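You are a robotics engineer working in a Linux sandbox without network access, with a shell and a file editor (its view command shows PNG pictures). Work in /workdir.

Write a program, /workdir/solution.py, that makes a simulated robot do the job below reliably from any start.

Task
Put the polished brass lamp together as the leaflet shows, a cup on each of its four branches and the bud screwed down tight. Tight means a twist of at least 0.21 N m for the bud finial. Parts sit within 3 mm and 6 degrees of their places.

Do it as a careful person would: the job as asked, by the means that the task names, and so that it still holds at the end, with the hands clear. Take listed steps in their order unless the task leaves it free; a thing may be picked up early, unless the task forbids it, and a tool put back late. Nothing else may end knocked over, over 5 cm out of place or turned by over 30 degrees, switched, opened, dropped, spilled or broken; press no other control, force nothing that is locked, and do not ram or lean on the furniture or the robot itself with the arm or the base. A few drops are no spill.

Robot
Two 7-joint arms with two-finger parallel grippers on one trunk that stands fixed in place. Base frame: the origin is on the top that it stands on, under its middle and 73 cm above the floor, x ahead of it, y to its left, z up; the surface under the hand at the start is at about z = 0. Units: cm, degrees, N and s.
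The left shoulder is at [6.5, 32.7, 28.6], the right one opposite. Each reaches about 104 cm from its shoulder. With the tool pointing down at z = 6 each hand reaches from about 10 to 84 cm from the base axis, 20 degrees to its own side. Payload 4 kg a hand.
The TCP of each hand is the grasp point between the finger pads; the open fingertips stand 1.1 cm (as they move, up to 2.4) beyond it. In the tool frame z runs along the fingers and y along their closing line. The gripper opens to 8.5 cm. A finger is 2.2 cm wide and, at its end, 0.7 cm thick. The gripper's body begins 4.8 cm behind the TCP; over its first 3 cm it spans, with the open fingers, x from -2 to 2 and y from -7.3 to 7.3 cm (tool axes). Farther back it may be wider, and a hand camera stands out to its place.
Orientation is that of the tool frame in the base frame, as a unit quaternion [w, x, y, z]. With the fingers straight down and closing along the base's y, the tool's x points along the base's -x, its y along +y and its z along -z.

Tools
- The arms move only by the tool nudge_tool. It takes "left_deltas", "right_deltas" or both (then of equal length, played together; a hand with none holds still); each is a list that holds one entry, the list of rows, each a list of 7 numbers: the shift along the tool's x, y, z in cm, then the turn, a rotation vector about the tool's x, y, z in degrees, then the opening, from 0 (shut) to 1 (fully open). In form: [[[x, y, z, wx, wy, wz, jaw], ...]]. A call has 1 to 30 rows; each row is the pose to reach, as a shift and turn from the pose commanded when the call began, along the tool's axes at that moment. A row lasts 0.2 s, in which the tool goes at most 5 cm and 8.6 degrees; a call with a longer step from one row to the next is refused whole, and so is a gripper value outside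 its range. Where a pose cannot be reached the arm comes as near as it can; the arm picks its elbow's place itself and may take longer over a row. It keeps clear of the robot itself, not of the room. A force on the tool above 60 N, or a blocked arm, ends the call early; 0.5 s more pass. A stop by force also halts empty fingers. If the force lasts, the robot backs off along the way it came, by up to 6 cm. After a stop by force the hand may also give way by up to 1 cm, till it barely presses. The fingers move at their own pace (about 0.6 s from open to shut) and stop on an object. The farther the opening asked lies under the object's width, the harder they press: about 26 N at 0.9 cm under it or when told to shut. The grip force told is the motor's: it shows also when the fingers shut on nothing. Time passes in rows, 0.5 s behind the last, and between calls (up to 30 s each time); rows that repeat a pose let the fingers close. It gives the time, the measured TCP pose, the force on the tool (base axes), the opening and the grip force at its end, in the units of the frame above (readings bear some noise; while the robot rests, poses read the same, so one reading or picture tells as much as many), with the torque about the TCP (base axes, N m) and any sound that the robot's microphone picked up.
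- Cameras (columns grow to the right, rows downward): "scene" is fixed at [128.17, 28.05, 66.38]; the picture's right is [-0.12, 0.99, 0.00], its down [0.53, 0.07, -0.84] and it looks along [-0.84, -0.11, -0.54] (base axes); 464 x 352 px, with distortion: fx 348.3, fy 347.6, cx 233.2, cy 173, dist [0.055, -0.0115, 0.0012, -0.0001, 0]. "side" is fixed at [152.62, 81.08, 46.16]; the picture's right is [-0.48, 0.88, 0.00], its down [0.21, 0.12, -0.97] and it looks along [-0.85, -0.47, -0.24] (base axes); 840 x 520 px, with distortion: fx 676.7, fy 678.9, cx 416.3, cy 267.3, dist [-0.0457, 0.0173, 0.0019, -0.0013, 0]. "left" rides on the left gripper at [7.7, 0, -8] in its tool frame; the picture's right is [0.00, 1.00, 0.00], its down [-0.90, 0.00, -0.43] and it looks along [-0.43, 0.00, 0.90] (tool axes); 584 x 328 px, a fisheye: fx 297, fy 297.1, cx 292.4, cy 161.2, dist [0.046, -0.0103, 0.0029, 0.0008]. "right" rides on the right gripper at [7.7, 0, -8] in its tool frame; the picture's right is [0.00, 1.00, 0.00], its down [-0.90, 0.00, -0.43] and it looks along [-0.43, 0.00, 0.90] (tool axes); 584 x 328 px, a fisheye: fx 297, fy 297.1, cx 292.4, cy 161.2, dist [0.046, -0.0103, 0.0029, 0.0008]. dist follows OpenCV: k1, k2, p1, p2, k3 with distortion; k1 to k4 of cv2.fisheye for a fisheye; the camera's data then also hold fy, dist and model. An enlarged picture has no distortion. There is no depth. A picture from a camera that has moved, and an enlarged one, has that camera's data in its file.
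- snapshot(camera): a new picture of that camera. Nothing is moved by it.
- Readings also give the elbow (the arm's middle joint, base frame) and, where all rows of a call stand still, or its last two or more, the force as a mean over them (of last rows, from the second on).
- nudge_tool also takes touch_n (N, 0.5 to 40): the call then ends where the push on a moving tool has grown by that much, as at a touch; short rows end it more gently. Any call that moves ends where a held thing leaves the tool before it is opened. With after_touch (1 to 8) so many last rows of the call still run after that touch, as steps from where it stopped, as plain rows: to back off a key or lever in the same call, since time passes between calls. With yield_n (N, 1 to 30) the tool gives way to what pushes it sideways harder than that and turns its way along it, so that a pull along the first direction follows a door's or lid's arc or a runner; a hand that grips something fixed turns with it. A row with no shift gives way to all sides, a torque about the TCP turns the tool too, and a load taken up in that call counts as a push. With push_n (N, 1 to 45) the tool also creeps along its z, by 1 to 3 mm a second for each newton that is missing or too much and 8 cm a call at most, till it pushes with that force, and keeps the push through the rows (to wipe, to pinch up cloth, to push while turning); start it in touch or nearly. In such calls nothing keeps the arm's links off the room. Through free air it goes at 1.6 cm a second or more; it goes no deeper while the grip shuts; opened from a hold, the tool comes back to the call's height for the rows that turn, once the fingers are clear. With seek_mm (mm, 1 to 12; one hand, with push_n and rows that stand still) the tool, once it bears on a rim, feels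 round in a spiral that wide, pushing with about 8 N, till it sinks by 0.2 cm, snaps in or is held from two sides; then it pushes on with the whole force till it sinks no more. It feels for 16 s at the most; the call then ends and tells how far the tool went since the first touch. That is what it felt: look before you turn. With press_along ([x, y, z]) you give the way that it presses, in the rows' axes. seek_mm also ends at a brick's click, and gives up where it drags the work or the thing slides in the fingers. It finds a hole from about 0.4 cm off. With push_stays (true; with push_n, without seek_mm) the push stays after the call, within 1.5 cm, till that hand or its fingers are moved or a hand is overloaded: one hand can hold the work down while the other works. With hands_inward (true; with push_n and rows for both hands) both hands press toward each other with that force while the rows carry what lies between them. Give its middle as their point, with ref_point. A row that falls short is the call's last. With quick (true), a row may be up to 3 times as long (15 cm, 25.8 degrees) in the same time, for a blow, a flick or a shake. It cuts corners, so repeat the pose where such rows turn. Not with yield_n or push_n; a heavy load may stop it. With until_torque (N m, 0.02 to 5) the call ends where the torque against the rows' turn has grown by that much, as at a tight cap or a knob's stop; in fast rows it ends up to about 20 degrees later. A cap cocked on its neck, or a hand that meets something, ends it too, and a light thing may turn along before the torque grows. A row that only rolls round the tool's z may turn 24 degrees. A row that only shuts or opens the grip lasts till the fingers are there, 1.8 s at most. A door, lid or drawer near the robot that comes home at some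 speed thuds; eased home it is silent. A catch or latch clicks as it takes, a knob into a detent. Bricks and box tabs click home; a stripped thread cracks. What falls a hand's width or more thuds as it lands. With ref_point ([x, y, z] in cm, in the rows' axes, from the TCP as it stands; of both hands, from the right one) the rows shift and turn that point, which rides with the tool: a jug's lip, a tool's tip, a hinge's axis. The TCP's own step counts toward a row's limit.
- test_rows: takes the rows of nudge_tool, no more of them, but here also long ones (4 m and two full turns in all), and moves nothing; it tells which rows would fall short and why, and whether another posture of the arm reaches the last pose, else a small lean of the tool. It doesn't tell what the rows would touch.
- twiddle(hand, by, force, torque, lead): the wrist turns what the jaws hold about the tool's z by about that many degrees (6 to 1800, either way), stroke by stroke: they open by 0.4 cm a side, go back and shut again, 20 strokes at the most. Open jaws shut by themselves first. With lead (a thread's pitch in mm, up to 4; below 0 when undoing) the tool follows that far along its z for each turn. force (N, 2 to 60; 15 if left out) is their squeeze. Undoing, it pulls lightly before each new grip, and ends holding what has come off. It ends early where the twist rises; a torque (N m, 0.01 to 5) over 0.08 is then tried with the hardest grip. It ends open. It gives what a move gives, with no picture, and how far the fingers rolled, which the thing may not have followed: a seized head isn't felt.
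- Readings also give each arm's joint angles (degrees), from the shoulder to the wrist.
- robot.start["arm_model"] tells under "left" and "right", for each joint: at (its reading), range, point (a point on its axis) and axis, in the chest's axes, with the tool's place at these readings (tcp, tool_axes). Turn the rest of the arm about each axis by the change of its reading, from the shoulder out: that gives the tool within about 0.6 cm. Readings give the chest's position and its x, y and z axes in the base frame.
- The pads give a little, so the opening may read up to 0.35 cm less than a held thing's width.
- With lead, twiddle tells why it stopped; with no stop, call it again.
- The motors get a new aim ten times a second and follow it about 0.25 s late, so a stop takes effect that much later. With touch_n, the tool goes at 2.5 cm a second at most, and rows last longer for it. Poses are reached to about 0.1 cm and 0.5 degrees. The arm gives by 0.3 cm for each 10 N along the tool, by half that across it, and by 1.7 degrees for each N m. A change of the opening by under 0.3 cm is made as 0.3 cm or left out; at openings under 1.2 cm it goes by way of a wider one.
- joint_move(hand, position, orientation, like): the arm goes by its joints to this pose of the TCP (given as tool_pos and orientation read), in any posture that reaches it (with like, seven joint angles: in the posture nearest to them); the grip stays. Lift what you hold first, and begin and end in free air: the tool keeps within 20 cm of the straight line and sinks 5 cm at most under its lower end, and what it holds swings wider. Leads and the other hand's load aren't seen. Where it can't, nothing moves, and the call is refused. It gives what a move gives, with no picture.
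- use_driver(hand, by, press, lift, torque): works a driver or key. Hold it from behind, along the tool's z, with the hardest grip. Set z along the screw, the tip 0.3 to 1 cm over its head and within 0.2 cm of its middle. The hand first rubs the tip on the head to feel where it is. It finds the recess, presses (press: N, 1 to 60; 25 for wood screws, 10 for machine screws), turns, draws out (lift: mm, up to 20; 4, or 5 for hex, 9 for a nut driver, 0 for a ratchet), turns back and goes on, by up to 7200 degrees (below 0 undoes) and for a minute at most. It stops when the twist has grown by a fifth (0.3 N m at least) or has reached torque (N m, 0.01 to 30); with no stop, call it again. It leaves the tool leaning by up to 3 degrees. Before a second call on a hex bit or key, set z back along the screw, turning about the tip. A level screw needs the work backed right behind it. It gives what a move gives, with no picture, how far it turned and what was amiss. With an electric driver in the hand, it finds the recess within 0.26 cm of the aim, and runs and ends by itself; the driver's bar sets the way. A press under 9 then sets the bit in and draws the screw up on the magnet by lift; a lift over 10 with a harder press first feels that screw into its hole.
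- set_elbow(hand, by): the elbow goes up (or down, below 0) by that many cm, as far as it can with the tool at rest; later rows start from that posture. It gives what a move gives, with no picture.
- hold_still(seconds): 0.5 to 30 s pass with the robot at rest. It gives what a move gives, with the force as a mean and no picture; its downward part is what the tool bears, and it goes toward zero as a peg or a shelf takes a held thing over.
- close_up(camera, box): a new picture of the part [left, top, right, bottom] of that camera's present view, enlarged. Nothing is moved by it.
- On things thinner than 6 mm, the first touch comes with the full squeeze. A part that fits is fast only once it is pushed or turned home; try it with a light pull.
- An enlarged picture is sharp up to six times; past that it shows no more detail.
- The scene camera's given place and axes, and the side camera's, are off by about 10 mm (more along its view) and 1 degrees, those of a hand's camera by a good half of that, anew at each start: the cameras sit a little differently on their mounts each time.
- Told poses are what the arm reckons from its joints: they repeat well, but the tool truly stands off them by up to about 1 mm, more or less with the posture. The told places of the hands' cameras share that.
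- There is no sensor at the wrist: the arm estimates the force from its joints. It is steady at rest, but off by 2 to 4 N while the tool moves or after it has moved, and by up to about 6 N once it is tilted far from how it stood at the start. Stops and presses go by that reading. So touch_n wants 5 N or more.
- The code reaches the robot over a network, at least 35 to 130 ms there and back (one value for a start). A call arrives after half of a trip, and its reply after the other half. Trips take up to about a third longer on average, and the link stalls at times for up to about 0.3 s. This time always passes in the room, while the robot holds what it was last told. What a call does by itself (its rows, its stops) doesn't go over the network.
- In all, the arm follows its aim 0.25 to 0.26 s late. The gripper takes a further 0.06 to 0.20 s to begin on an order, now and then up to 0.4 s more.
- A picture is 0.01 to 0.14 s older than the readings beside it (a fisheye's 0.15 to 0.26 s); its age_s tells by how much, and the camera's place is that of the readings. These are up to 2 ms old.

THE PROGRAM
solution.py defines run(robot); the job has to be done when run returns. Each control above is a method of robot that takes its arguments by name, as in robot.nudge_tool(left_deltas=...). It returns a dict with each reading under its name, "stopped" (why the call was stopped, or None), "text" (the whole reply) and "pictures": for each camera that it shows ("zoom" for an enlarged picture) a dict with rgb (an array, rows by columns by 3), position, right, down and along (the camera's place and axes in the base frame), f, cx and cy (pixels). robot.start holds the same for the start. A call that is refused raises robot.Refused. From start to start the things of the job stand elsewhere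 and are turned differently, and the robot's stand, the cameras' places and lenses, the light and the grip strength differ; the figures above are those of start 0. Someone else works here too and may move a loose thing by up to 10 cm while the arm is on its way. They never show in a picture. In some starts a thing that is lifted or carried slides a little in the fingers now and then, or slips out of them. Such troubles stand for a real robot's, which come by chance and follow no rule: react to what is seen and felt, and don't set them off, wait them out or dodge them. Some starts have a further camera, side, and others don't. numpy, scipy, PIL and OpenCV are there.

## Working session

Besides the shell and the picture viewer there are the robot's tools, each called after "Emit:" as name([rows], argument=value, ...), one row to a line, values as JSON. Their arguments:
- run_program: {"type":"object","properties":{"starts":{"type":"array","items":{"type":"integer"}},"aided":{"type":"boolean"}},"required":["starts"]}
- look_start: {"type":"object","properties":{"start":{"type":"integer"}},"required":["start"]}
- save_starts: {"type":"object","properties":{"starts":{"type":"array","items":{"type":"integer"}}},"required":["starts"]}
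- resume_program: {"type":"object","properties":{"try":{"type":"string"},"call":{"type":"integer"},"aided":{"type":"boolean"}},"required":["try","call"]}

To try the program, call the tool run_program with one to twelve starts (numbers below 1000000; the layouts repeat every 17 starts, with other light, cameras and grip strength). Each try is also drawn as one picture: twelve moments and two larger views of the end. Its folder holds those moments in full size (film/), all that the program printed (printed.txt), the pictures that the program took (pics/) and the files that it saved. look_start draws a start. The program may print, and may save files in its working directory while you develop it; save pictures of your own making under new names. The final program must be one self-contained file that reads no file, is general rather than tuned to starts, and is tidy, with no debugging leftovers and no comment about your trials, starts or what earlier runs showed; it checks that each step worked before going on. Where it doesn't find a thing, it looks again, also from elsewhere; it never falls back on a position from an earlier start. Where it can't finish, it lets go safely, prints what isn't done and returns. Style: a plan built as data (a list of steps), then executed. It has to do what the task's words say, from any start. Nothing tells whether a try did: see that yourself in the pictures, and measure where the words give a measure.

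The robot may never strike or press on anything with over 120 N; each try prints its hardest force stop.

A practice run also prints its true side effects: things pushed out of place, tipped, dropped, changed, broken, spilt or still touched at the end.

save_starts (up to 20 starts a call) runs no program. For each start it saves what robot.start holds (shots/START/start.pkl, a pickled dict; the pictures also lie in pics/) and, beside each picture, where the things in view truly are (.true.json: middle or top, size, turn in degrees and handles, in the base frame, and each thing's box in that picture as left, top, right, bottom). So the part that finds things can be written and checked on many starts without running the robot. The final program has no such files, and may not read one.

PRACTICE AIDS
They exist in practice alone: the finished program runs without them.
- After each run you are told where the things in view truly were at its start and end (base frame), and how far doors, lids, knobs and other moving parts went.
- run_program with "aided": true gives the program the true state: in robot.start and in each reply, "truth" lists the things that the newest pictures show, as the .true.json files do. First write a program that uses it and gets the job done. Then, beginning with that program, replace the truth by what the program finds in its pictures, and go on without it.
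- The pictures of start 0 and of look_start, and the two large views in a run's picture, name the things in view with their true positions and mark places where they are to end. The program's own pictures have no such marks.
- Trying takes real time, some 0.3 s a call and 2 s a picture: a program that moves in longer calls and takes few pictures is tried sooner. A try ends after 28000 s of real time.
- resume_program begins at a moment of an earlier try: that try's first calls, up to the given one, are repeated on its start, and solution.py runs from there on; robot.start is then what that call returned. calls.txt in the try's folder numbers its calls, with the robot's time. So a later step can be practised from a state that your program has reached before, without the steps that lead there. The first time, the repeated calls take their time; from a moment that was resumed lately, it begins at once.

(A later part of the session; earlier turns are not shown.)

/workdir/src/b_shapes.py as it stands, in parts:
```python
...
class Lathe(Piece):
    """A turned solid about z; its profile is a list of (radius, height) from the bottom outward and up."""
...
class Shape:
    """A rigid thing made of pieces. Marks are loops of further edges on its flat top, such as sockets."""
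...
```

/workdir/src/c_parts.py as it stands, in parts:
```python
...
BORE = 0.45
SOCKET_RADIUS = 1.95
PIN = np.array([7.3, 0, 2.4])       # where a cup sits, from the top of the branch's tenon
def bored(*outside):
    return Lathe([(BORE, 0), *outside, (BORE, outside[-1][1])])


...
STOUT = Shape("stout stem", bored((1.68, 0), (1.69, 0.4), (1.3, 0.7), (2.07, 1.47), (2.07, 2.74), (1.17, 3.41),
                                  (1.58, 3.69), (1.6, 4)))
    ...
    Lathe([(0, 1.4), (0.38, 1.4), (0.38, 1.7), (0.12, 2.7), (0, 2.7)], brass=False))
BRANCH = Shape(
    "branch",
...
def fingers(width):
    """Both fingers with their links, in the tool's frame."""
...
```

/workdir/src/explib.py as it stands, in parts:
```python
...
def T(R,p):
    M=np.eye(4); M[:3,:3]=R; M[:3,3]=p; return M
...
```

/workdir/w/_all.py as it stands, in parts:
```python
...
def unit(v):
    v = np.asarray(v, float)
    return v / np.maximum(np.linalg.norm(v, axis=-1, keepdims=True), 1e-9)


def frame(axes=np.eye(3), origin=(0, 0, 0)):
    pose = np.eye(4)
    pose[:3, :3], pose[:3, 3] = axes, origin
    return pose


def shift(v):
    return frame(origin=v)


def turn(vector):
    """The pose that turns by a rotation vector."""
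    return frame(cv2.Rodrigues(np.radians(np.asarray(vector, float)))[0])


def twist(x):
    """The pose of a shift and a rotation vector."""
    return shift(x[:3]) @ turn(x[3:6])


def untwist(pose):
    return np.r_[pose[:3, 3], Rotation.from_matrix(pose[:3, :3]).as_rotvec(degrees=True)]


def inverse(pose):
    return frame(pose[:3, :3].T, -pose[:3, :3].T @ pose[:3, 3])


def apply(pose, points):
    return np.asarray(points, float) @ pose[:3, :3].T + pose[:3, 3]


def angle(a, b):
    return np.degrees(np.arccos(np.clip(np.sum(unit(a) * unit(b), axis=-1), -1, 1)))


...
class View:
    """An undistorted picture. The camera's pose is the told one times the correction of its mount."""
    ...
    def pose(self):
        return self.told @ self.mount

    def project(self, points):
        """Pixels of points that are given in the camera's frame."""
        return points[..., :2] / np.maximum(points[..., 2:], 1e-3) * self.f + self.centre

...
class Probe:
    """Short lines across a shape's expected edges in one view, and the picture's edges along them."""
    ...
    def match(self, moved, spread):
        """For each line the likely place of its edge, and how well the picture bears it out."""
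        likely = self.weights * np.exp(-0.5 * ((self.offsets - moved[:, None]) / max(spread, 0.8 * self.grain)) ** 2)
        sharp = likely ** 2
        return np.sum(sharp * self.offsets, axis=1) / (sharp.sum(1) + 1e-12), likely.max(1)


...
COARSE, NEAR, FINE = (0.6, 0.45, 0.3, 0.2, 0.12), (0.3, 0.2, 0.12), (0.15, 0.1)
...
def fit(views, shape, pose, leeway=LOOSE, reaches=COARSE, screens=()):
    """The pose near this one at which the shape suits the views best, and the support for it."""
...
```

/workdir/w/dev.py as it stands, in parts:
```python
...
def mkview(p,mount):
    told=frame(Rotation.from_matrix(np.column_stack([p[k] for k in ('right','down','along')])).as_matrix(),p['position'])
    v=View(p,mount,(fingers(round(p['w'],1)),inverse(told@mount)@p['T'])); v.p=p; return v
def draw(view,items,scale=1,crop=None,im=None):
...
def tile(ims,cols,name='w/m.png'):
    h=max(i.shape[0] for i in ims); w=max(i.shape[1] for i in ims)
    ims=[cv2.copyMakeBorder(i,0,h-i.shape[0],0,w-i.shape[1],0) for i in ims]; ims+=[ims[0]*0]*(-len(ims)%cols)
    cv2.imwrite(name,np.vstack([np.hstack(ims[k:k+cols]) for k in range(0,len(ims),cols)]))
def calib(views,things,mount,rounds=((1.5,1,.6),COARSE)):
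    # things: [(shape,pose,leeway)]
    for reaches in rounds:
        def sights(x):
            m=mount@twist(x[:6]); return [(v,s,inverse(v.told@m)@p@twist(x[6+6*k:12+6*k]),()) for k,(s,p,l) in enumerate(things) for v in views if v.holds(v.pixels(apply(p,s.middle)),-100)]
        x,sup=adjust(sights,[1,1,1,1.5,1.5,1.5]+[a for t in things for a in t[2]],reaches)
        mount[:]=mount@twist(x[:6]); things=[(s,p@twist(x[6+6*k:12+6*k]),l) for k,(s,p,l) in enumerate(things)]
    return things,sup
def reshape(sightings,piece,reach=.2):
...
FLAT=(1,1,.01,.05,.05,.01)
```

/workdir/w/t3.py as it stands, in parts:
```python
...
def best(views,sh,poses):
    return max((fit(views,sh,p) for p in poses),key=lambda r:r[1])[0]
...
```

View /workdir/w/m.png

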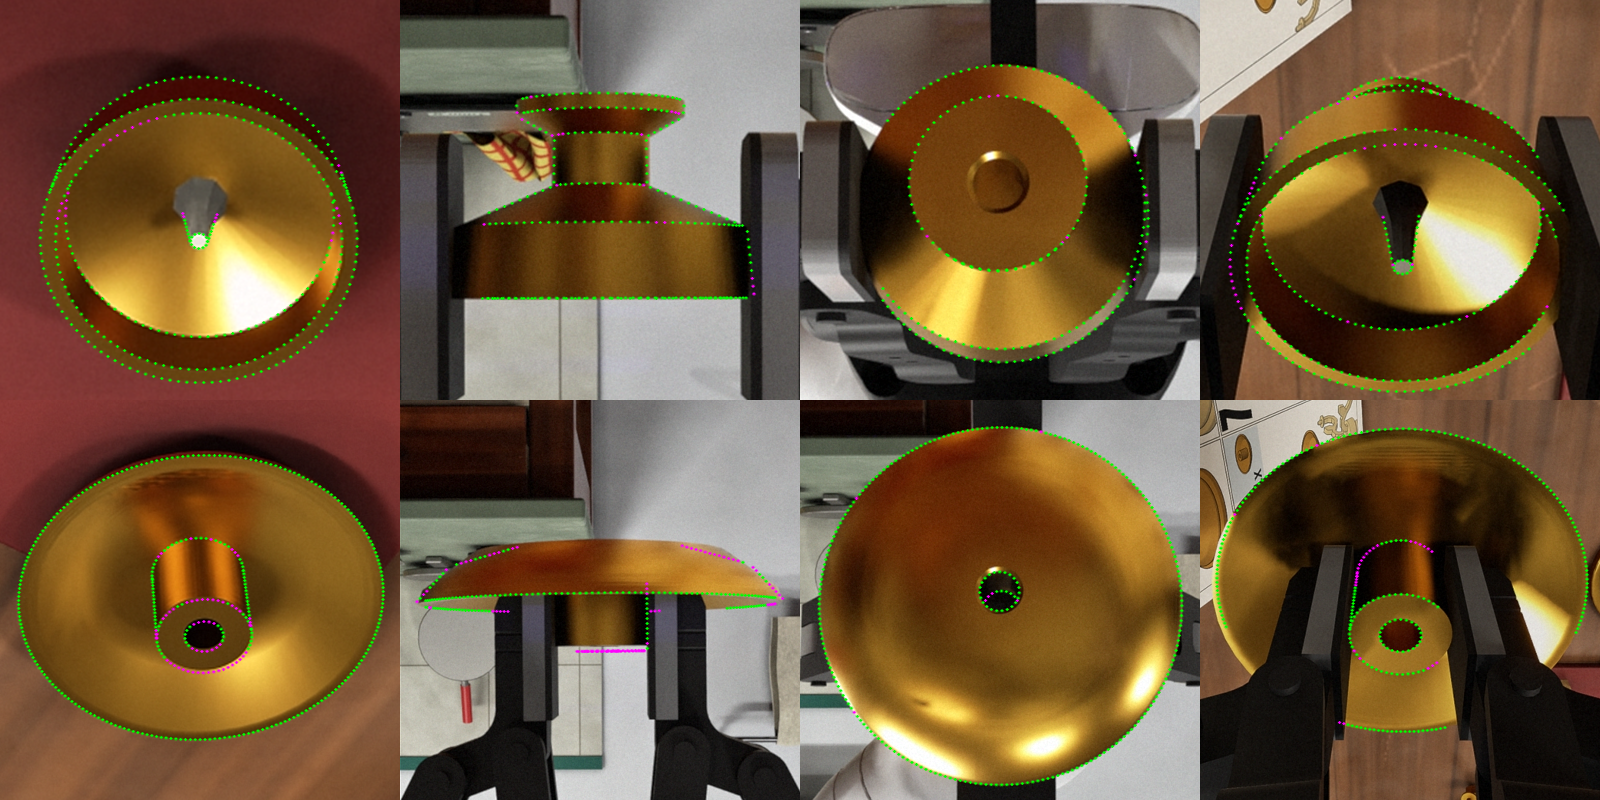

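```bash
cd /workdir; python - <<'E'
s=open('src/c_parts.py').read()
a=s.index('STOUT = '); b=s.index('BRANCH = ')
s=s[:a]+'''STOUT = Shape("stout stem", bored((1.72, 0), (1.72, 0.4), (1.33, 0.7), (2.15, 1.47), (2.15, 2.74), (1.2, 3.41),
                                  (1.62, 3.69), (1.62, 4)))
HUB = Shape("hub", bored((2.8, 0), (3, 0.3), (3, 2.2)), marks=[
    apply(turn(90 * k * Z), [(SOCKET_RADIUS + a * 0.54, b * 0.44, 2.2) for a, b in ((1, 1), (-1, 1), (-1, -1), (1, -1))])
    for k in range(4)])
SLIM = Shape("slim stem", bored((1.2, 0), (1.2, 0.37), (0.79, 0.67), (0.79, 1.98), (1.15, 2.28), (0.79, 2.57),
                                (1.3, 3.27), (1.3, 4.59), (1.08, 5)))
DISH = Shape("dish", bored((1.6, 0), (3.1, 0.25), (4.3, 1.28), (3.1, 0.5), (1.1, 0.3), (1.1, 2.4)))
BUD = Shape("bud", Lathe([(0, 0), (1.1, 0), (1.1, 0.3), (1.55, 0.6), (1.55, 1.81), (0.8, 2.3), (1.18, 3.1), (0.73, 3.94),
                          (0.13, 5.2), (0, 5.2)]))
CUP = Shape(
    "cup",
    Lathe([(0, 0), (1.2, 0), (1.2, 0.2), (0.66, 0.5), (0.66, 1.2), (2.1, 1.8), (2.2, 2.8), (2, 2.8), (1.9, 2),
           (0.38, 1.4), (0, 1.4)]),
    Lathe([(0, 1.4), (0.36, 1.4), (0.12, 2.7), (0, 2.7)], brass=False))
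'''+s[b:]
open('src/c_parts.py','w').write(s)
E
cat > w/t4.py <<'E'
exec(open('/workdir/w/dev.py').read())
import io, contextlib
L4=pickle.load(open('runs/004_start5/log.pkl','rb')); L6=pickle.load(open('runs/006_start6/log.pkl','rb')); L8=pickle.load(open('runs/008_start8/log.pkl','rb')); M8=pickle.load(open('w/mount8.pkl','rb'))
m=pickle.load(open('w/mount4.pkl','rb'))@shift([0,0,.5]); V4=[mkview(p,m) for p in L4 if p['tag']!='wide']
th=[(DISH,shift([40.75,-45.65,.8]),FLAT),(CUP,shift([29.05,-35.4,.8]),FLAT)]
th,sup=calib([v for v in V4 if v.p['tag'] in ('wick cup','crown dish')],th,m,((1,.6),COARSE,COARSE)); print(untwist(m),sup,[untwist(t[1]) for t in th])
pickle.dump(m,open('w/mount4b.pkl','wb'))
def other(n,sh,dz,w):
    out=[]
    for t in (' side',' below',' own'):
        p=[p for p in L6 if p['tag']==n+t][0]
        if t==' own': v=mkview(p,np.eye(4)); Tt=p['T']
        else:
            Tt=p['other']; v=View(p,np.eye(4),None); v.fingers=(fingers(w),inverse(v.pose)@Tt)
        c=apply(Tt,[0,0,dz]); best=None
        up=frame(Tt[:3,:3]@np.diag([1,-1,-1]),c)
        for a,b,d,e in product((-.5,0,.5),(-.5,0,.5),(-1,0,1),(0,30,60) if sh is HUB and t==' own' else (0,)):
            q,s=fit([v],sh,shift([a,b,d])@up@turn(e*Z)@shift(-sh.middle),(1,1,1,1,1,20))
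            if best is None or s>best[1]: best=q,s
        print(t,best[1],untwist(inverse(up)@best[0]))
        out.append((v,best[0]))
    return out
ims=[]
lying=lambda sh,c,tilt:[shift(c)@turn(a*Z)@turn(tilt*Y)@shift(-sh.middle) for a in range(0,360,20)]
for n,sh,c,dz,w in (('stout lamp stem',STOUT,[38.9,-24.2,.8],1.4,4.2),('branch hub',HUB,[30.9,-25.8,.8],1.1,5.8),('bud finial',BUD,None,-.3,3),('slim lamp stem',SLIM,None,0,2.5)):
    vs=[v for v in V4 if v.p['tag']==n]; print(n)
    if c: pose,s=max((fit(vs,sh,shift(np.add(c,[a,b,0])),(.5,.5,.5,.5,.5,5)) for a in (-.15,.15) for b in (-.15,.15)),key=lambda r:r[1])
    else: pose,s=max((fit(vs[:6],sh,p) for p in (lying(BUD,[48.7,-36.9,1.2],106) if sh is BUD else lying(SLIM,[12.6,-25.2,1.2],88))),key=lambda r:r[1])
    print(untwist(pose),apply(pose,sh.middle),s)
    S=[(v,pose) for v in vs]+other(n,sh,dz,w)
    profs=[pc.profile.corners.copy() for pc in sh.pieces]; H=profs[0][:,1].max(); fix=profs[0][:,0]==profs[0][:,0].max(); marks=sh.marks
    for it in range(5):
        s2=Shape('x',*[Lathe([tuple(c) for c in pr],brass=pc.brass,step=.12) for pr,pc in zip(profs,sh.pieces)]); s2.marks=marks
        R=[fit([v],s2,p,(.2,.2,.2,.3,.3,.5),NEAR) for v,p in S]; S=[(v,r[0]) for (v,p),r in zip(S,R)]
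        for k in range(len(profs)):
            with contextlib.redirect_stdout(io.StringIO() if it<4 else sys.stdout):
                new=reshape([(v,s2,p) for v,p in S+S[-3:]*2],s2.pieces[k],.15 if it<2 else .08)
            old=profs[k]; new[old[:,0]==0,0]=0; new[old[:,1]==0,1]=0; new[old[:,1]==H,1]=H
            if k==0: new[fix,0]=old[fix,0]
            if old[0,0]>0: new[0,0]=new[-1,0]
            profs[k]=new
    print(np.array([r[1] for r in R])); print(np.array([p[:3,3] for v,p in S[:12]]).T)
    ims+=[draw(v,[(s2,p)],350,sh.radius*1.1) for v,p in S[8:9]+S[-3:]]
tile(ims,4)
E
python w/t4.py
```

```text
[-0.603 -0.075 -0.391 -0.084  0.21  -0.942] 0.43512236308850216 [array([ 40.474, -45.867,   0.849,   0.008,   0.028,  -0.   ]), array([ 29.053, -35.383,   0.813,   0.007,  -0.007,   0.   ])]
stout lamp stem
[ 38.92  -24.238   0.919   0.239   0.119   0.024] [ 38.926 -24.246   2.919] 0.26096629724722215
 side 0.4827705187894794 [ 0.861 -0.489 -1.954 -0.328  0.225  0.088]
 below 0.4691236353577093 [ 0.114 -0.394 -0.406  0.142  0.034  0.007]
 own 0.5251913183700307 [-0.174 -0.249 -1.877 -0.216 -0.166 -0.113]
   [0.453 0.   ] -> [0.462 0.052] [54.  1.]
   [1.755 0.   ] -> [ 1.758 -0.01 ] [343. 112.]
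   [1.745 0.379] -> [1.751 0.379] [135.  81.]
   [1.287 0.68 ] -> [1.288 0.678] [ 4. 32.]
   [2.15  1.446] -> [2.143 1.444] [556.  53.]
   [2.15  2.688] -> [2.139 2.684] [693.  70.]
   [1.172 3.411] -> [1.168 3.41 ] [ 4. 35.]
   [1.633 3.698] -> [1.638 3.698] [309. 114.]
   [1.646 4.   ] -> [1.65  4.004] [786. 227.]
   [0.453 4.   ] -> [0.454 4.009] [221.  42.]
[0.608 0.578 0.515 0.509 0.582 0.557 0.584 0.522 0.59  0.606 0.626 0.582 0.449 0.56  0.549]
[[ 39.154  38.699  39.242  39.249  39.042  39.082  38.92   38.958  39.388  39.327  39.553  39.474]
 [-23.934 -23.991 -23.946 -23.938 -23.938 -23.913 -23.563 -24.444 -24.361 -23.684 -24.002 -24.01 ]
 [ -0.205  -0.091  -0.293  -0.282  -0.19   -0.173  -0.026  -0.507  -0.193   0.138  -0.058  -0.348]]
branch hub
[ 31.027 -25.936   0.799  -2.165  -0.026   0.176] [ 31.028 -25.894   1.898] 0.23802939993155767
 side 0.8451835444148396 [ 1.089 -0.567 -1.052 -0.206 -0.003 -0.023]
 below 0.4803656057582289 [-0.03  -0.421 -0.614  0.046  0.309  0.007]
 own 0.6434269425906018 [-0.238 -0.23  -1.209  0.003 -0.061 61.983]
   [0.464 0.   ] -> [ 0.465 -0.   ] [42.  1.]
   [2.805 0.   ] -> [ 2.806 -0.   ] [244. 113.]
   [3.    0.281] -> [2.987 0.271] [34.  0.]
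   [3.  2.2] -> [3.  2.2] [1601.  376.]
   [0.464 2.2  ] -> [0.465 2.2  ] [295.  49.]
[0.718 0.705 0.731 0.728 0.712 0.709 0.706 0.676 0.704 0.685 0.674 0.691 0.86  0.475 0.655]
[[ 31.052  30.527  31.116  31.086  30.941  30.969  30.791  30.789  31.346  31.325  31.522  31.365]
 [-25.664 -25.64  -25.692 -25.653 -25.688 -25.672 -25.182 -26.13  -26.1   -25.173 -25.639 -25.738]
 [ -0.201  -0.201  -0.219  -0.269  -0.23   -0.189  -0.116  -0.327  -0.392  -0.172  -0.241  -0.399]]
bud finial
[ 49.409 -34.343   1.936  91.82   73.288 -70.306] [ 48.81  -36.771   1.223] 0.2713896361690308
 side 0.5278889031060453 [ 1.066 -0.462 -2.696 -0.609  0.089  0.026]
 below 0.41645794185306956 [ 0.308 -0.522 -0.84   0.177  0.091 -0.004]
 own 0.4832846050388648 [-0.13  -0.245 -2.71  -0.251 -0.439  0.121]
   [0. 0.] -> [ 0. -0.] [0. 0.]
   [1.125 0.   ] -> [ 1.127 -0.003] [120. 256.]
   [1.105 0.297] -> [1.107 0.297] [ 52. 110.]
   [1.55  0.598] -> [1.535 0.598] [169. 163.]
   [1.55  1.803] -> [1.536 1.803] [124. 192.]
   [0.801 2.304] -> [0.801 2.304] [63. 92.]
   [1.164 3.109] -> [1.164 3.109] [130.  52.]
   [0.641 4.092] -> [0.624 4.128] [154.  37.]
   [0.137 5.2  ] -> [0.138 5.213] [104.  73.]
   [0.  5.2] -> [0.  5.2] [0. 0.]
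[0.398 0.436 0.377 0.445 0.389 0.458 0.443 0.36  0.35  0.435 0.405 0.365 0.561 0.512 0.485]
[[ 49.539  49.442  49.569  49.515  49.418  49.351  49.479  49.546  49.736  49.506  49.618  49.611]
 [-34.323 -34.381 -34.366 -34.383 -34.34  -34.308 -34.296 -34.614 -34.534 -34.263 -34.408 -34.385]
 [  1.686   1.516   1.7     1.868   1.671   2.037   1.822   1.317   1.391   1.862   1.868   1.816]]
slim lamp stem
[  15.102  -24.843    1.221  121.898    5.736 -126.03 ] [ 12.617 -25.099   1.303] 0.30385515721970846
 side 0.15264939178672324 [-0.447 -0.626 -1.003 -0.103  0.037 -0.014]
 below 0.13940542486023202 [-0.372  0.21  -2.036  0.014  0.026  0.004]
 own 0.33614497705519225 [-0.384 -0.506 -2.215  0.102  0.007 -0.005]
   [0.413 0.   ] -> [0.421 0.029] [21. 44.]
   [1.193 0.   ] -> [ 1.193 -0.008] [168. 312.]
   [1.188 0.4  ] -> [1.188 0.402] [130. 216.]
   [0.795 0.691] -> [0.795 0.692] [ 78. 104.]
   [0.795 1.995] -> [0.795 1.997] [109.  85.]
   [1.147 2.299] -> [1.147 2.3  ] [144. 182.]
   [0.789 2.597] -> [0.79  2.599] [32. 74.]
   [1.3   3.294] -> [1.297 3.296] [102.  15.]
   [1.3   4.616] -> [1.288 4.618] [89.  6.]
   [1.091 5.   ] -> [1.091 5.001] [ 87. 200.]
   [0.413 5.   ] -> [0.401 5.002] [0. 0.]
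[0.611 0.578 0.64  0.63  0.637 0.634 0.602 0.557 0.602 0.639 0.691 0.586 0.151 0.14  0.319]
[[ 15.065  14.974  15.097  15.114  14.948  15.     15.047  14.986  15.027  15.094  15.114  15.129]
 [-24.816 -24.792 -24.807 -24.845 -24.839 -24.836 -24.779 -24.824 -24.801 -24.812 -24.83  -24.852]
 [  1.189   1.079   1.08    1.089   1.099   1.059   1.114   1.047   1.029   1.055   0.959   1.081]]
```

View /workdir/w/m.png

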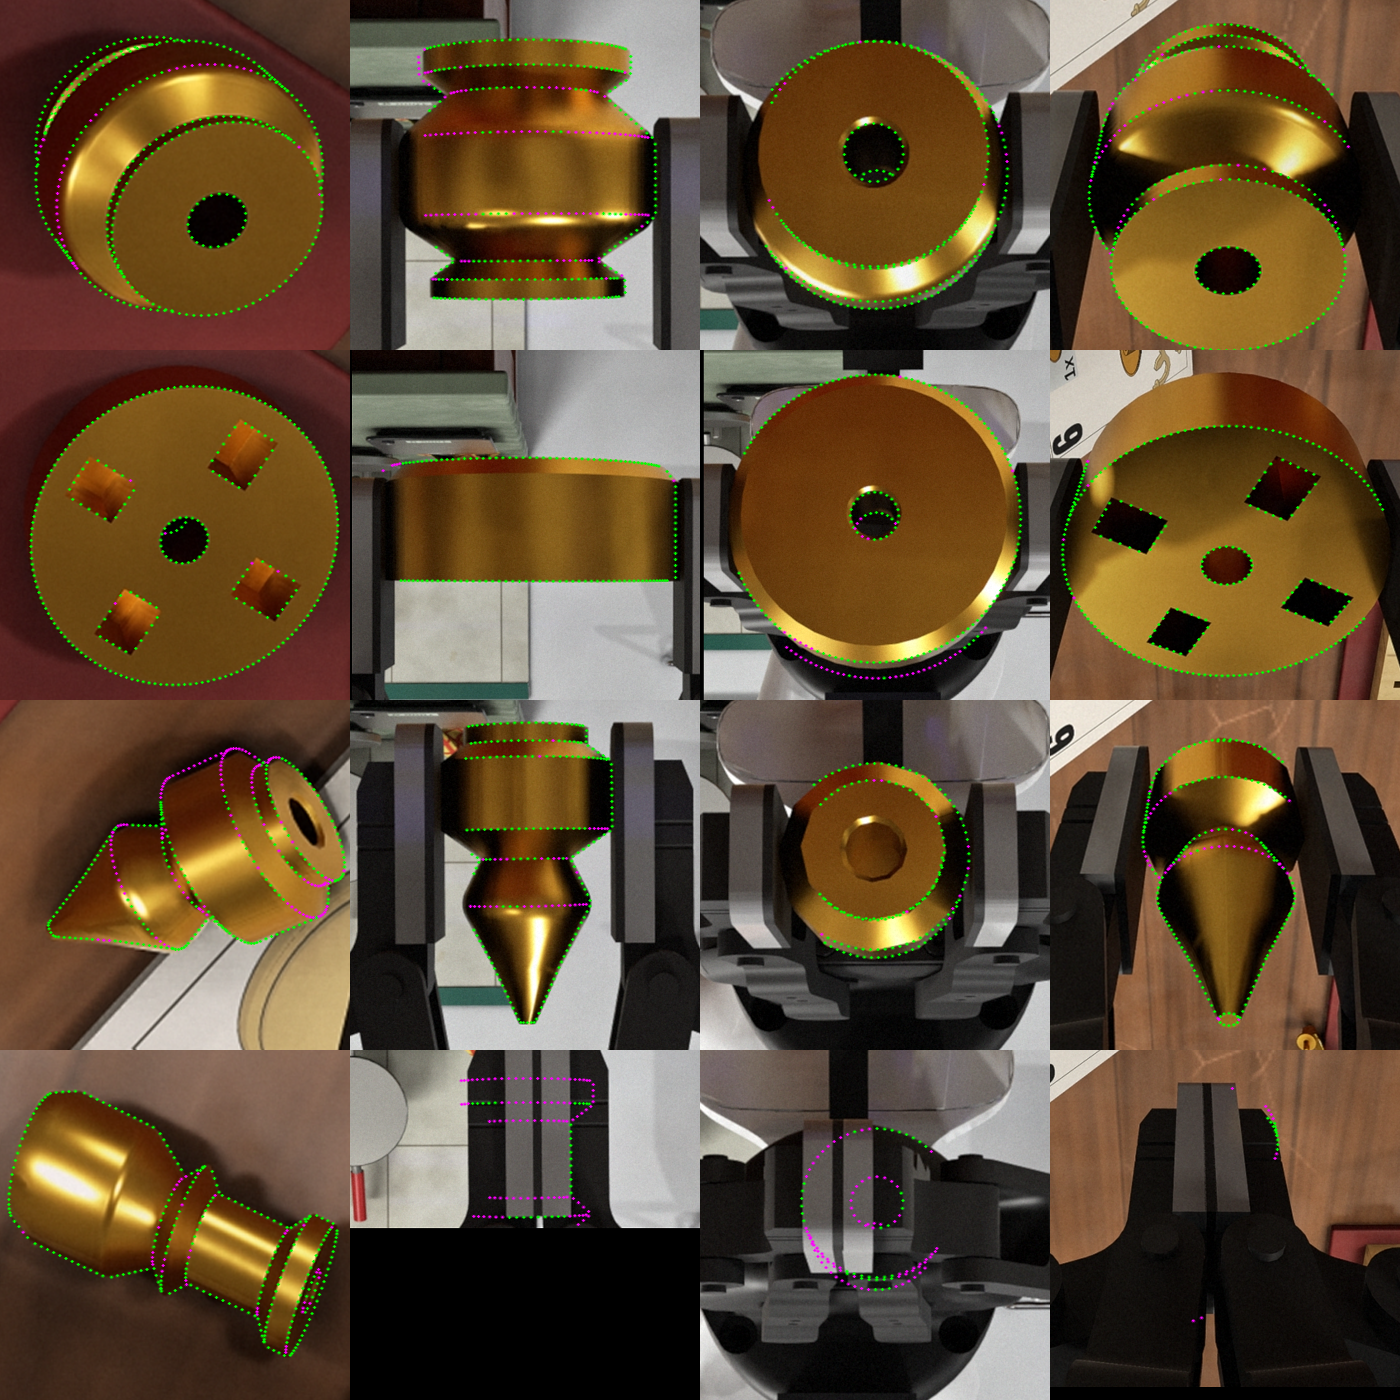

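```bash
cd /workdir; python - <<'E'
s=open('src/c_parts.py').read()
a=s.index('STOUT = '); b=s.index('HUB = ')
s=s[:a]+'''STOUT = Shape("stout stem", bored((1.75, 0), (1.75, 0.38), (1.29, 0.68), (2.15, 1.45), (2.15, 2.69), (1.17, 3.41),
                                  (1.64, 3.7), (1.64, 4)))
'''+s[b:]
open('src/c_parts.py','w').write(s)
E
cat > w/t5.py <<'E'
exec(open('/workdir/w/dev.py').read())
from scipy.optimize import least_squares
L4=pickle.load(open('runs/004_start5/log.pkl','rb'))
m=pickle.load(open('w/mount4b.pkl','rb')); V4=[mkview(p,m) for p in L4 if p['tag']!='wide']
obs=[]
TH=(('stout lamp stem',STOUT,[39.1,-24,0]),('branch hub',HUB,[31,-25.7,0]),('wick cup',CUP,[29.05,-35.4,.8]),('crown dish',DISH,[40.6,-45.8,.8]))
for k,(n,sh,c) in enumerate(TH):
    for v in [v for v in V4 if v.p['tag']==n]:
        p,s=max((fit([v],sh,shift(np.add(c,[a,b,0])),(1,1,2,.5,.5,3),COARSE+FINE) for a in (-.3,0,.3) for b in (-.3,0,.3)),key=lambda r:r[1])
        obs.append((k,v,apply(inverse(v.pose)@p,[0,0,sh.height]),s)); print(n,round(s,2),obs[-1][2],angle(v.pose[:3,2],-Z).round(),v.f)
def res(x):
    M=twist(x[:6]); r=[]
    for k,v,c,s in obs:
        e=apply(inverse(v.told@M),x[6+4*k:9+4*k])-c*x[9+4*k]; u=unit(c); d=e@u; r+=[*(e-d*u),d*.2]
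    return np.r_[r,x[:6]*.02]
x0=np.r_[np.zeros(6),[a for n,sh,c in TH for a in (c[0],c[1],.8+sh.height,1)]]
R=least_squares(res,x0,loss='soft_l1',f_scale=.05); print(R.x[:6]); print(R.x[6:].reshape(4,4)); print(R.fun[:-6].reshape(-1,4).T.round(2))
E
python w/t5.py
```

```text
stout lamp stem 0.53 [-10.398  -9.255  36.565] 0.0 1552.5
stout lamp stem 0.53 [-10.346  -6.382  33.094] 25.0 1387.6
stout lamp stem 0.45 [  3.176 -14.115  36.612] 0.0 1545.1
stout lamp stem 0.44 [13.96  -4.808 36.72 ] 0.0 1545.1
stout lamp stem 0.51 [-13.07    4.55   36.497] 1.0 1536.0
stout lamp stem 0.48 [-2.117 13.962 36.586] 0.0 1548.8
stout lamp stem 0.56 [-12.842   6.327  39.051] 25.0 1665.2
stout lamp stem 0.48 [  3.121 -10.708  31.525] 25.0 1316.4
stout lamp stem 0.53 [13.807 -2.244 37.158] 25.0 1499.1
stout lamp stem 0.55 [-2.347 14.54  44.76 ] 25.0 1854.1
stout lamp stem 0.58 [11.285 10.379 41.971] 20.0 1724.5
stout lamp stem 0.55 [-10.412 -10.139  48.39 ] 10.0 1682.3
branch hub 0.74 [-8.893 -1.125 38.524] 0.0 1648.3
branch hub 0.7 [-8.847  0.225 38.356] 25.0 1638.1
branch hub 0.74 [-3.109 -8.701 38.49 ] 0.0 1660.9
branch hub 0.74 [ 6.106 -7.599 38.597] 0.0 1648.3
branch hub 0.74 [-5.283  7.346 38.521] 1.0 1652.5
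branch hub 0.74 [ 4.149  8.561 38.561] 0.0 1665.2
branch hub 0.71 [-5.042  8.072 42.014] 25.0 1795.6
branch hub 0.69 [-3.2   -6.451 35.194] 25.0 1502.5
branch hub 0.68 [ 6.015 -5.545 37.765] 25.0 1539.6
branch hub 0.69 [ 3.965  8.994 44.551] 25.0 1825.6
branch hub 0.68 [ 9.826  2.123 41.163] 20.0 1675.8
branch hub 0.75 [-8.863 -1.811 48.933] 10.0 1691.0
wick cup 0.68 [ 0.875  1.035 36.844] 0.0 1667.3
wick cup 0.55 [ 0.912  2.39  37.589] 25.0 1697.6
wick cup 0.68 [-0.12   0.826 36.83 ] 0.0 1684.5
wick cup 0.68 [-0.654 -0.195 36.809] 0.0 1682.3
wick cup 0.65 [ 1.506  0.013 36.846] 1.0 1669.4
wick cup 0.67 [ 1.108 -0.972 36.895] 0.0 1684.5
wick cup 0.65 [ 1.683  1.597 37.206] 25.0 1684.5
wick cup 0.65 [-0.187  2.4   37.532] 25.0 1699.8
wick cup 0.63 [-0.791  1.327 39.211] 25.0 1684.5
wick cup 0.62 [ 1.015  0.567 38.723] 25.0 1671.6
wick cup 0.69 [ 0.041  0.235 38.717] 20.0 1669.4
wick cup 0.7 [ 0.903  0.197 46.649] 10.0 1686.7
crown dish 0.67 [ 11.512 -10.251  37.295] 0.0 1594.1
crown dish 0.67 [11.542 -7.964 33.035] 25.0 1387.6
crown dish 0.67 [14.969  4.417 37.092] 0.0 1567.3
crown dish 0.67 [ 3.771 14.66  37.177] 0.0 1592.1
crown dish 0.68 [ -2.854 -14.879  37.076] 1.0 1559.8
crown dish 0.69 [-13.991  -4.547  37.107] 0.0 1563.6
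crown dish 0.8 [ -2.75  -11.996  31.129] 25.0 1393.6
crown dish 0.62 [14.91   5.49  39.306] 25.0 1675.8
crown dish 0.62 [ 3.609 14.68  45.616] 25.0 1911.0
crown dish 0.69 [-14.016  -2.878  37.312] 25.0 1507.7
crown dish 0.58 [-10.634  10.705  42.809] 20.0 1776.0
crown dish 0.68 [ 11.496 -10.906  48.982] 10.0 1713.2
[-0.698 -0.036 -0.823 -0.048  0.324 -1.13 ]
[[ 38.972 -24.123   4.925   0.982]
 [ 31.002 -25.78    3.104   0.979]
 [ 29.033 -35.394   3.672   1.008]
 [ 40.61  -45.93    3.366   1.009]]
[[ 0.04 -0.01 -0.02 -0.02 -0.07 -0.06  0.01  0.01  0.04  0.02  0.02 -0.06  0.04  0.   -0.04 -0.   -0.07 -0.04  0.02  0.01  0.02  0.02  0.03 -0.05  0.04 -0.01 -0.02  0.   -0.06 -0.02  0.02  0.02
   0.04  0.01  0.02 -0.03  0.05  0.01 -0.03  0.02 -0.06 -0.04  0.01  0.04  0.02  0.02  0.03 -0.02]
 [-0.02  0.02  0.01 -0.04 -0.05  0.01 -0.02  0.01  0.06 -0.02 -0.03  0.05 -0.01  0.01  0.01 -0.01 -0.05  0.02 -0.02  0.01  0.05  0.   -0.03  0.07 -0.01  0.01  0.02 -0.02 -0.05  0.02  0.   -0.
   0.06 -0.01 -0.03  0.08 -0.01  0.02 -0.01 -0.02 -0.09  0.    0.01  0.02  0.01 -0.03 -0.06  0.06]
 [ 0.   -0.    0.    0.   -0.02 -0.01  0.01  0.   -0.01  0.01  0.   -0.    0.01  0.   -0.   -0.   -0.   -0.    0.    0.    0.   -0.   -0.   -0.01 -0.   -0.   -0.   -0.    0.    0.   -0.    0.
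  -0.   -0.    0.    0.   -0.02  0.    0.01  0.01 -0.04 -0.01  0.01 -0.02 -0.01  0.01  0.02  0.02]
 [-0.    0.   -0.02 -0.01 -0.01  0.    0.02 -0.09 -0.    0.06  0.03 -0.02  0.   -0.    0.   -0.   -0.    0.01  0.01  0.   -0.    0.    0.   -0.01  0.01 -0.    0.    0.01 -0.01 -0.01  0.    0.
  -0.01  0.01 -0.   -0.01 -0.   -0.    0.01  0.   -0.02 -0.01  0.01 -0.01  0.02  0.03  0.   -0.02]]
```

```bash
cd /workdir; python - <<'E'
s=open('src/c_parts.py').read()
a=s.index('STOUT = '); b=s.index('CUP = ')
s=s[:a]+'''STOUT = Shape("stout stem", bored((1.7, 0), (1.7, 0.4), (1.26, 0.7), (2.1, 1.45), (2.1, 2.7), (1.15, 3.4), (1.6, 3.7), (1.6, 4)))
HUB = Shape("hub", bored((2.7, 0), (2.9, 0.3), (2.9, 2.2)), marks=[
    apply(turn(90 * k * Z), [(SOCKET_RADIUS + a * 0.53, b * 0.43, 2.2) for a, b in ((1, 1), (-1, 1), (-1, -1), (1, -1))])
    for k in range(4)])
SLIM = Shape("slim stem", bored((1.2, 0), (1.2, 0.4), (0.8, 0.7), (0.8, 2), (1.15, 2.3), (0.8, 2.6), (1.3, 3.3), (1.3, 4.6),
                                (1.1, 5)))
DISH = Shape("dish", bored((1.6, 0), (3.1, 0.25), (4.3, 1.28), (3.1, 0.5), (1.1, 0.3), (1.1, 2.4)))
BUD = Shape("bud", Lathe([(0, 0), (1.1, 0), (1.1, 0.3), (1.5, 0.6), (1.5, 1.8), (0.8, 2.3), (1.15, 3.1), (0.62, 4.1),
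                          (0.13, 5.2), (0, 5.2)]))
'''+s[b:]
s=s.replace('SOCKET_RADIUS = 1.95','SOCKET_RADIUS = 1.9')
open('src/c_parts.py','w').write(s)
E
cat > w/t6.py <<'E'
exec(open('/workdir/w/dev.py').read())
L4=pickle.load(open('runs/004_start5/log.pkl','rb')); L6=pickle.load(open('runs/006_start6/log.pkl','rb'))
m=twist(np.array([-0.698,-0.036,-0.823,-0.048,0.324,-1.13])); pickle.dump(m,open('w/mount4c.pkl','wb'))
vs=[mkview(p,m) for p in L4 if p['tag']=='branch hub']
S=[(v,fit([v],HUB,shift([31,-25.78,.9]),(.5,.5,.5,.5,.5,3),COARSE+FINE)) for v in vs]
p=[p for p in L6 if p['tag']=='branch hub own'][0]; v=mkview(p,np.eye(4)); up=frame(p['T'][:3,:3]@np.diag([1,-1,-1]),apply(p['T'],[0,0,1.1]))
S.append((v,fit([v],HUB,up@twist(np.array([-0.238,-0.23,-0.9,0,0,62])),(1,1,1,1,1,20),COARSE+FINE)))
for v,(pose,s) in S:
    rel=inverse(v.pose)@pose; pr=Probe(v,HUB,rel,.1); pl,tr=pr.match(np.zeros(pr.count),.04); P=pr.points
    r=np.hypot(P[:,0],P[:,1]); mk=(r>1)&(r<2.7)&(P[:,2]>2.1); out={}
    for i in np.flatnonzero(mk&(tr>.3)):
        k=np.round(np.arctan2(P[i,1],P[i,0])/(np.pi/2)); R=turn(-90*k*Z)[:3,:3]; q=R@P[i]
        e=Y*np.sign(q[1]) if abs(abs(q[1])-.43)<1e-3 else X; key='side' if e[0]==0 else 'in' if q[0]<1.9 else 'out'
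        j=((v.project(apply(rel,P[i]+1e-3*R.T@e))-pr.at[i])@pr.across[i])*pr.pixel/1e-3
        out.setdefault(key,[]).append(q@e+pl[i]/j)
    print(round(s,2),pose[:3,3],{k:round(float(np.median(x)),3) for k,x in sorted(out.items())})
E
python w/t6.py
cat > w/t7.py <<'E'
exec(open('/workdir/w/dev.py').read())
L8=pickle.load(open('runs/008_start8/log.pkl','rb')); M8=pickle.load(open('w/mount8.pkl','rb'))
for x in json.load(open(sorted(glob.glob('shots/8/pics/*scene*.true.json'))[0])):
    if 'branch' in x['name']: print(x)
ims=[cv2.resize(p['rgb'][:,:,::-1],(400,400*p['rgb'].shape[0]//p['rgb'].shape[1])) for p in L8 if p['tag'].startswith('branch')]
tile(ims,4)
E
python w/t7.py
```

```text
0.74 [ 30.981 -25.82    1.287] {'in': 1.377, 'out': 2.421, 'side': 0.422}
0.72 [ 31.159 -25.855   1.23 ] {'in': 1.378, 'out': 2.425, 'side': 0.424}
0.74 [ 31.023 -25.88    1.291] {'in': 1.377, 'out': 2.422, 'side': 0.423}
0.73 [ 30.997 -25.879   1.26 ] {'in': 1.378, 'out': 2.422, 'side': 0.423}
0.73 [ 30.916 -25.856   1.258] {'in': 1.377, 'out': 2.422, 'side': 0.423}
0.73 [ 30.949 -25.876   1.313] {'in': 1.378, 'out': 2.423, 'side': 0.422}
0.69 [ 31.095 -26.002   1.269] {'in': 1.381, 'out': 2.419, 'side': 0.42}
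0.66 [ 31.068 -25.705   1.24 ] {'in': 1.377, 'out': 2.419, 'side': 0.422}
0.69 [ 30.855 -25.692   1.235] {'in': 1.374, 'out': 2.425, 'side': 0.427}
0.66 [ 30.937 -26.036   1.251] {'in': 1.387, 'out': 2.412, 'side': 0.414}
0.65 [ 30.88  -25.901   1.278] {'in': 1.385, 'out': 2.414, 'side': 0.416}
0.72 [ 30.993 -25.898   1.307] {'in': 1.379, 'out': 2.42, 'side': 0.424}
0.64 [ 44.85  -14.959  28.009] {'in': 1.386, 'out': 2.421, 'side': 0.416}Traceback (most recent call last):
  File "/workdir/w/t7.py", line 4, in <module>
    if 'branch' in x['name']: print(x)
                   ~^^^^^^^^
TypeError: string indices must be integers, not 'str'
```

View /workdir/w/m.png

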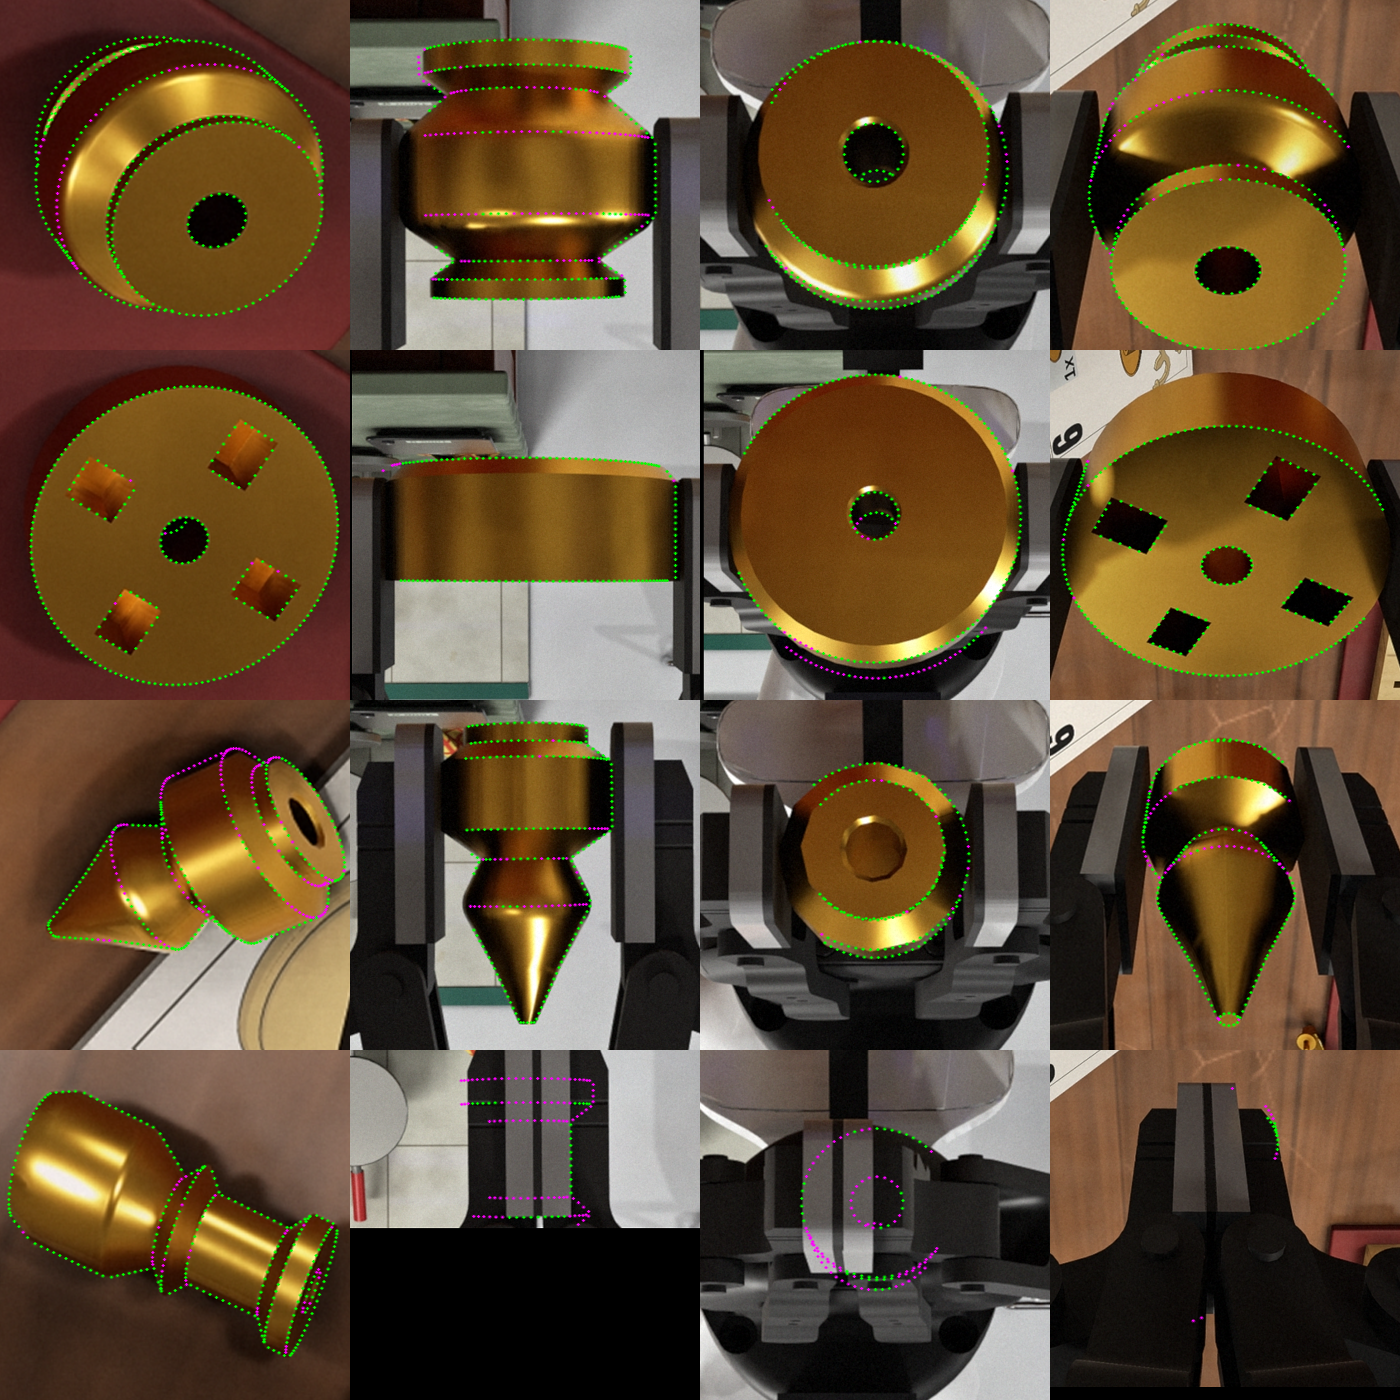

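```bash
cd /workdir; sed -i 's/a \* 0.53, b \* 0.43/a * 0.525, b * 0.425/' src/c_parts.py; cat >> w/dev.py <<'E'

def truth(n):
    out={}
    for f in sorted(glob.glob(f'/workdir/shots/{n}/pics/*.true.json')):
        for x in json.load(open(f))['things']: out[x['name'],tuple(x['centre'])]=x
    return list(out.values())
E
cat > w/t7.py <<'E'
exec(open('/workdir/w/dev.py').read())
L8=pickle.load(open('runs/008_start8/log.pkl','rb')); M8=pickle.load(open('w/mount8.pkl','rb'))
for x in truth(8):
    if 'branch' in x['name']: print(x)
ims=[cv2.resize(p['rgb'][:,:,::-1],(400,400*p['rgb'].shape[0]//p['rgb'].shape[1])) for p in L8 if p['tag'].startswith('branch')]
tile(ims,4)
E
python w/t7.py
```

```text
{'name': 'branch hub', 'centre': [31.0, -36.0, 1.9], 'size': [6.0, 6.0, 2.2], 'yaw': -90.0, 'tilt': 0, 'foot_top_z': [0.8, 3.0], 'box': [390, 348, 435, 379]}
{'name': 'lamp branch', 'centre': [15.6, 22.3, 1.2], 'size': [8.7, 1.8, 5.2], 'yaw': 25.0, 'tilt': 86, 'foot_top_z': [-0.3, 2.8], 'box': [241, 267, 265, 279]}
{'name': 'lamp branch', 'centre': [32.2, 16.8, 2.1], 'size': [8.7, 1.8, 5.2], 'yaw': -65.0, 'tilt': 19, 'foot_top_z': [-1.7, 6.0], 'box': [313, 256, 345, 283]}
{'name': 'lamp branch', 'centre': [16.3, 9.5, 1.5], 'size': [8.7, 1.8, 5.2], 'yaw': 70.0, 'tilt': 90, 'foot_top_z': [0.3, 2.7], 'box': [242, 278, 271, 299]}
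{'name': 'lamp branch', 'centre': [20.8, 1.3, 3.3], 'size': [8.7, 1.8, 5.2], 'yaw': 172.0, 'tilt': 1, 'foot_top_z': [0.6, 6.0], 'box': [258, 274, 310, 299]}
```

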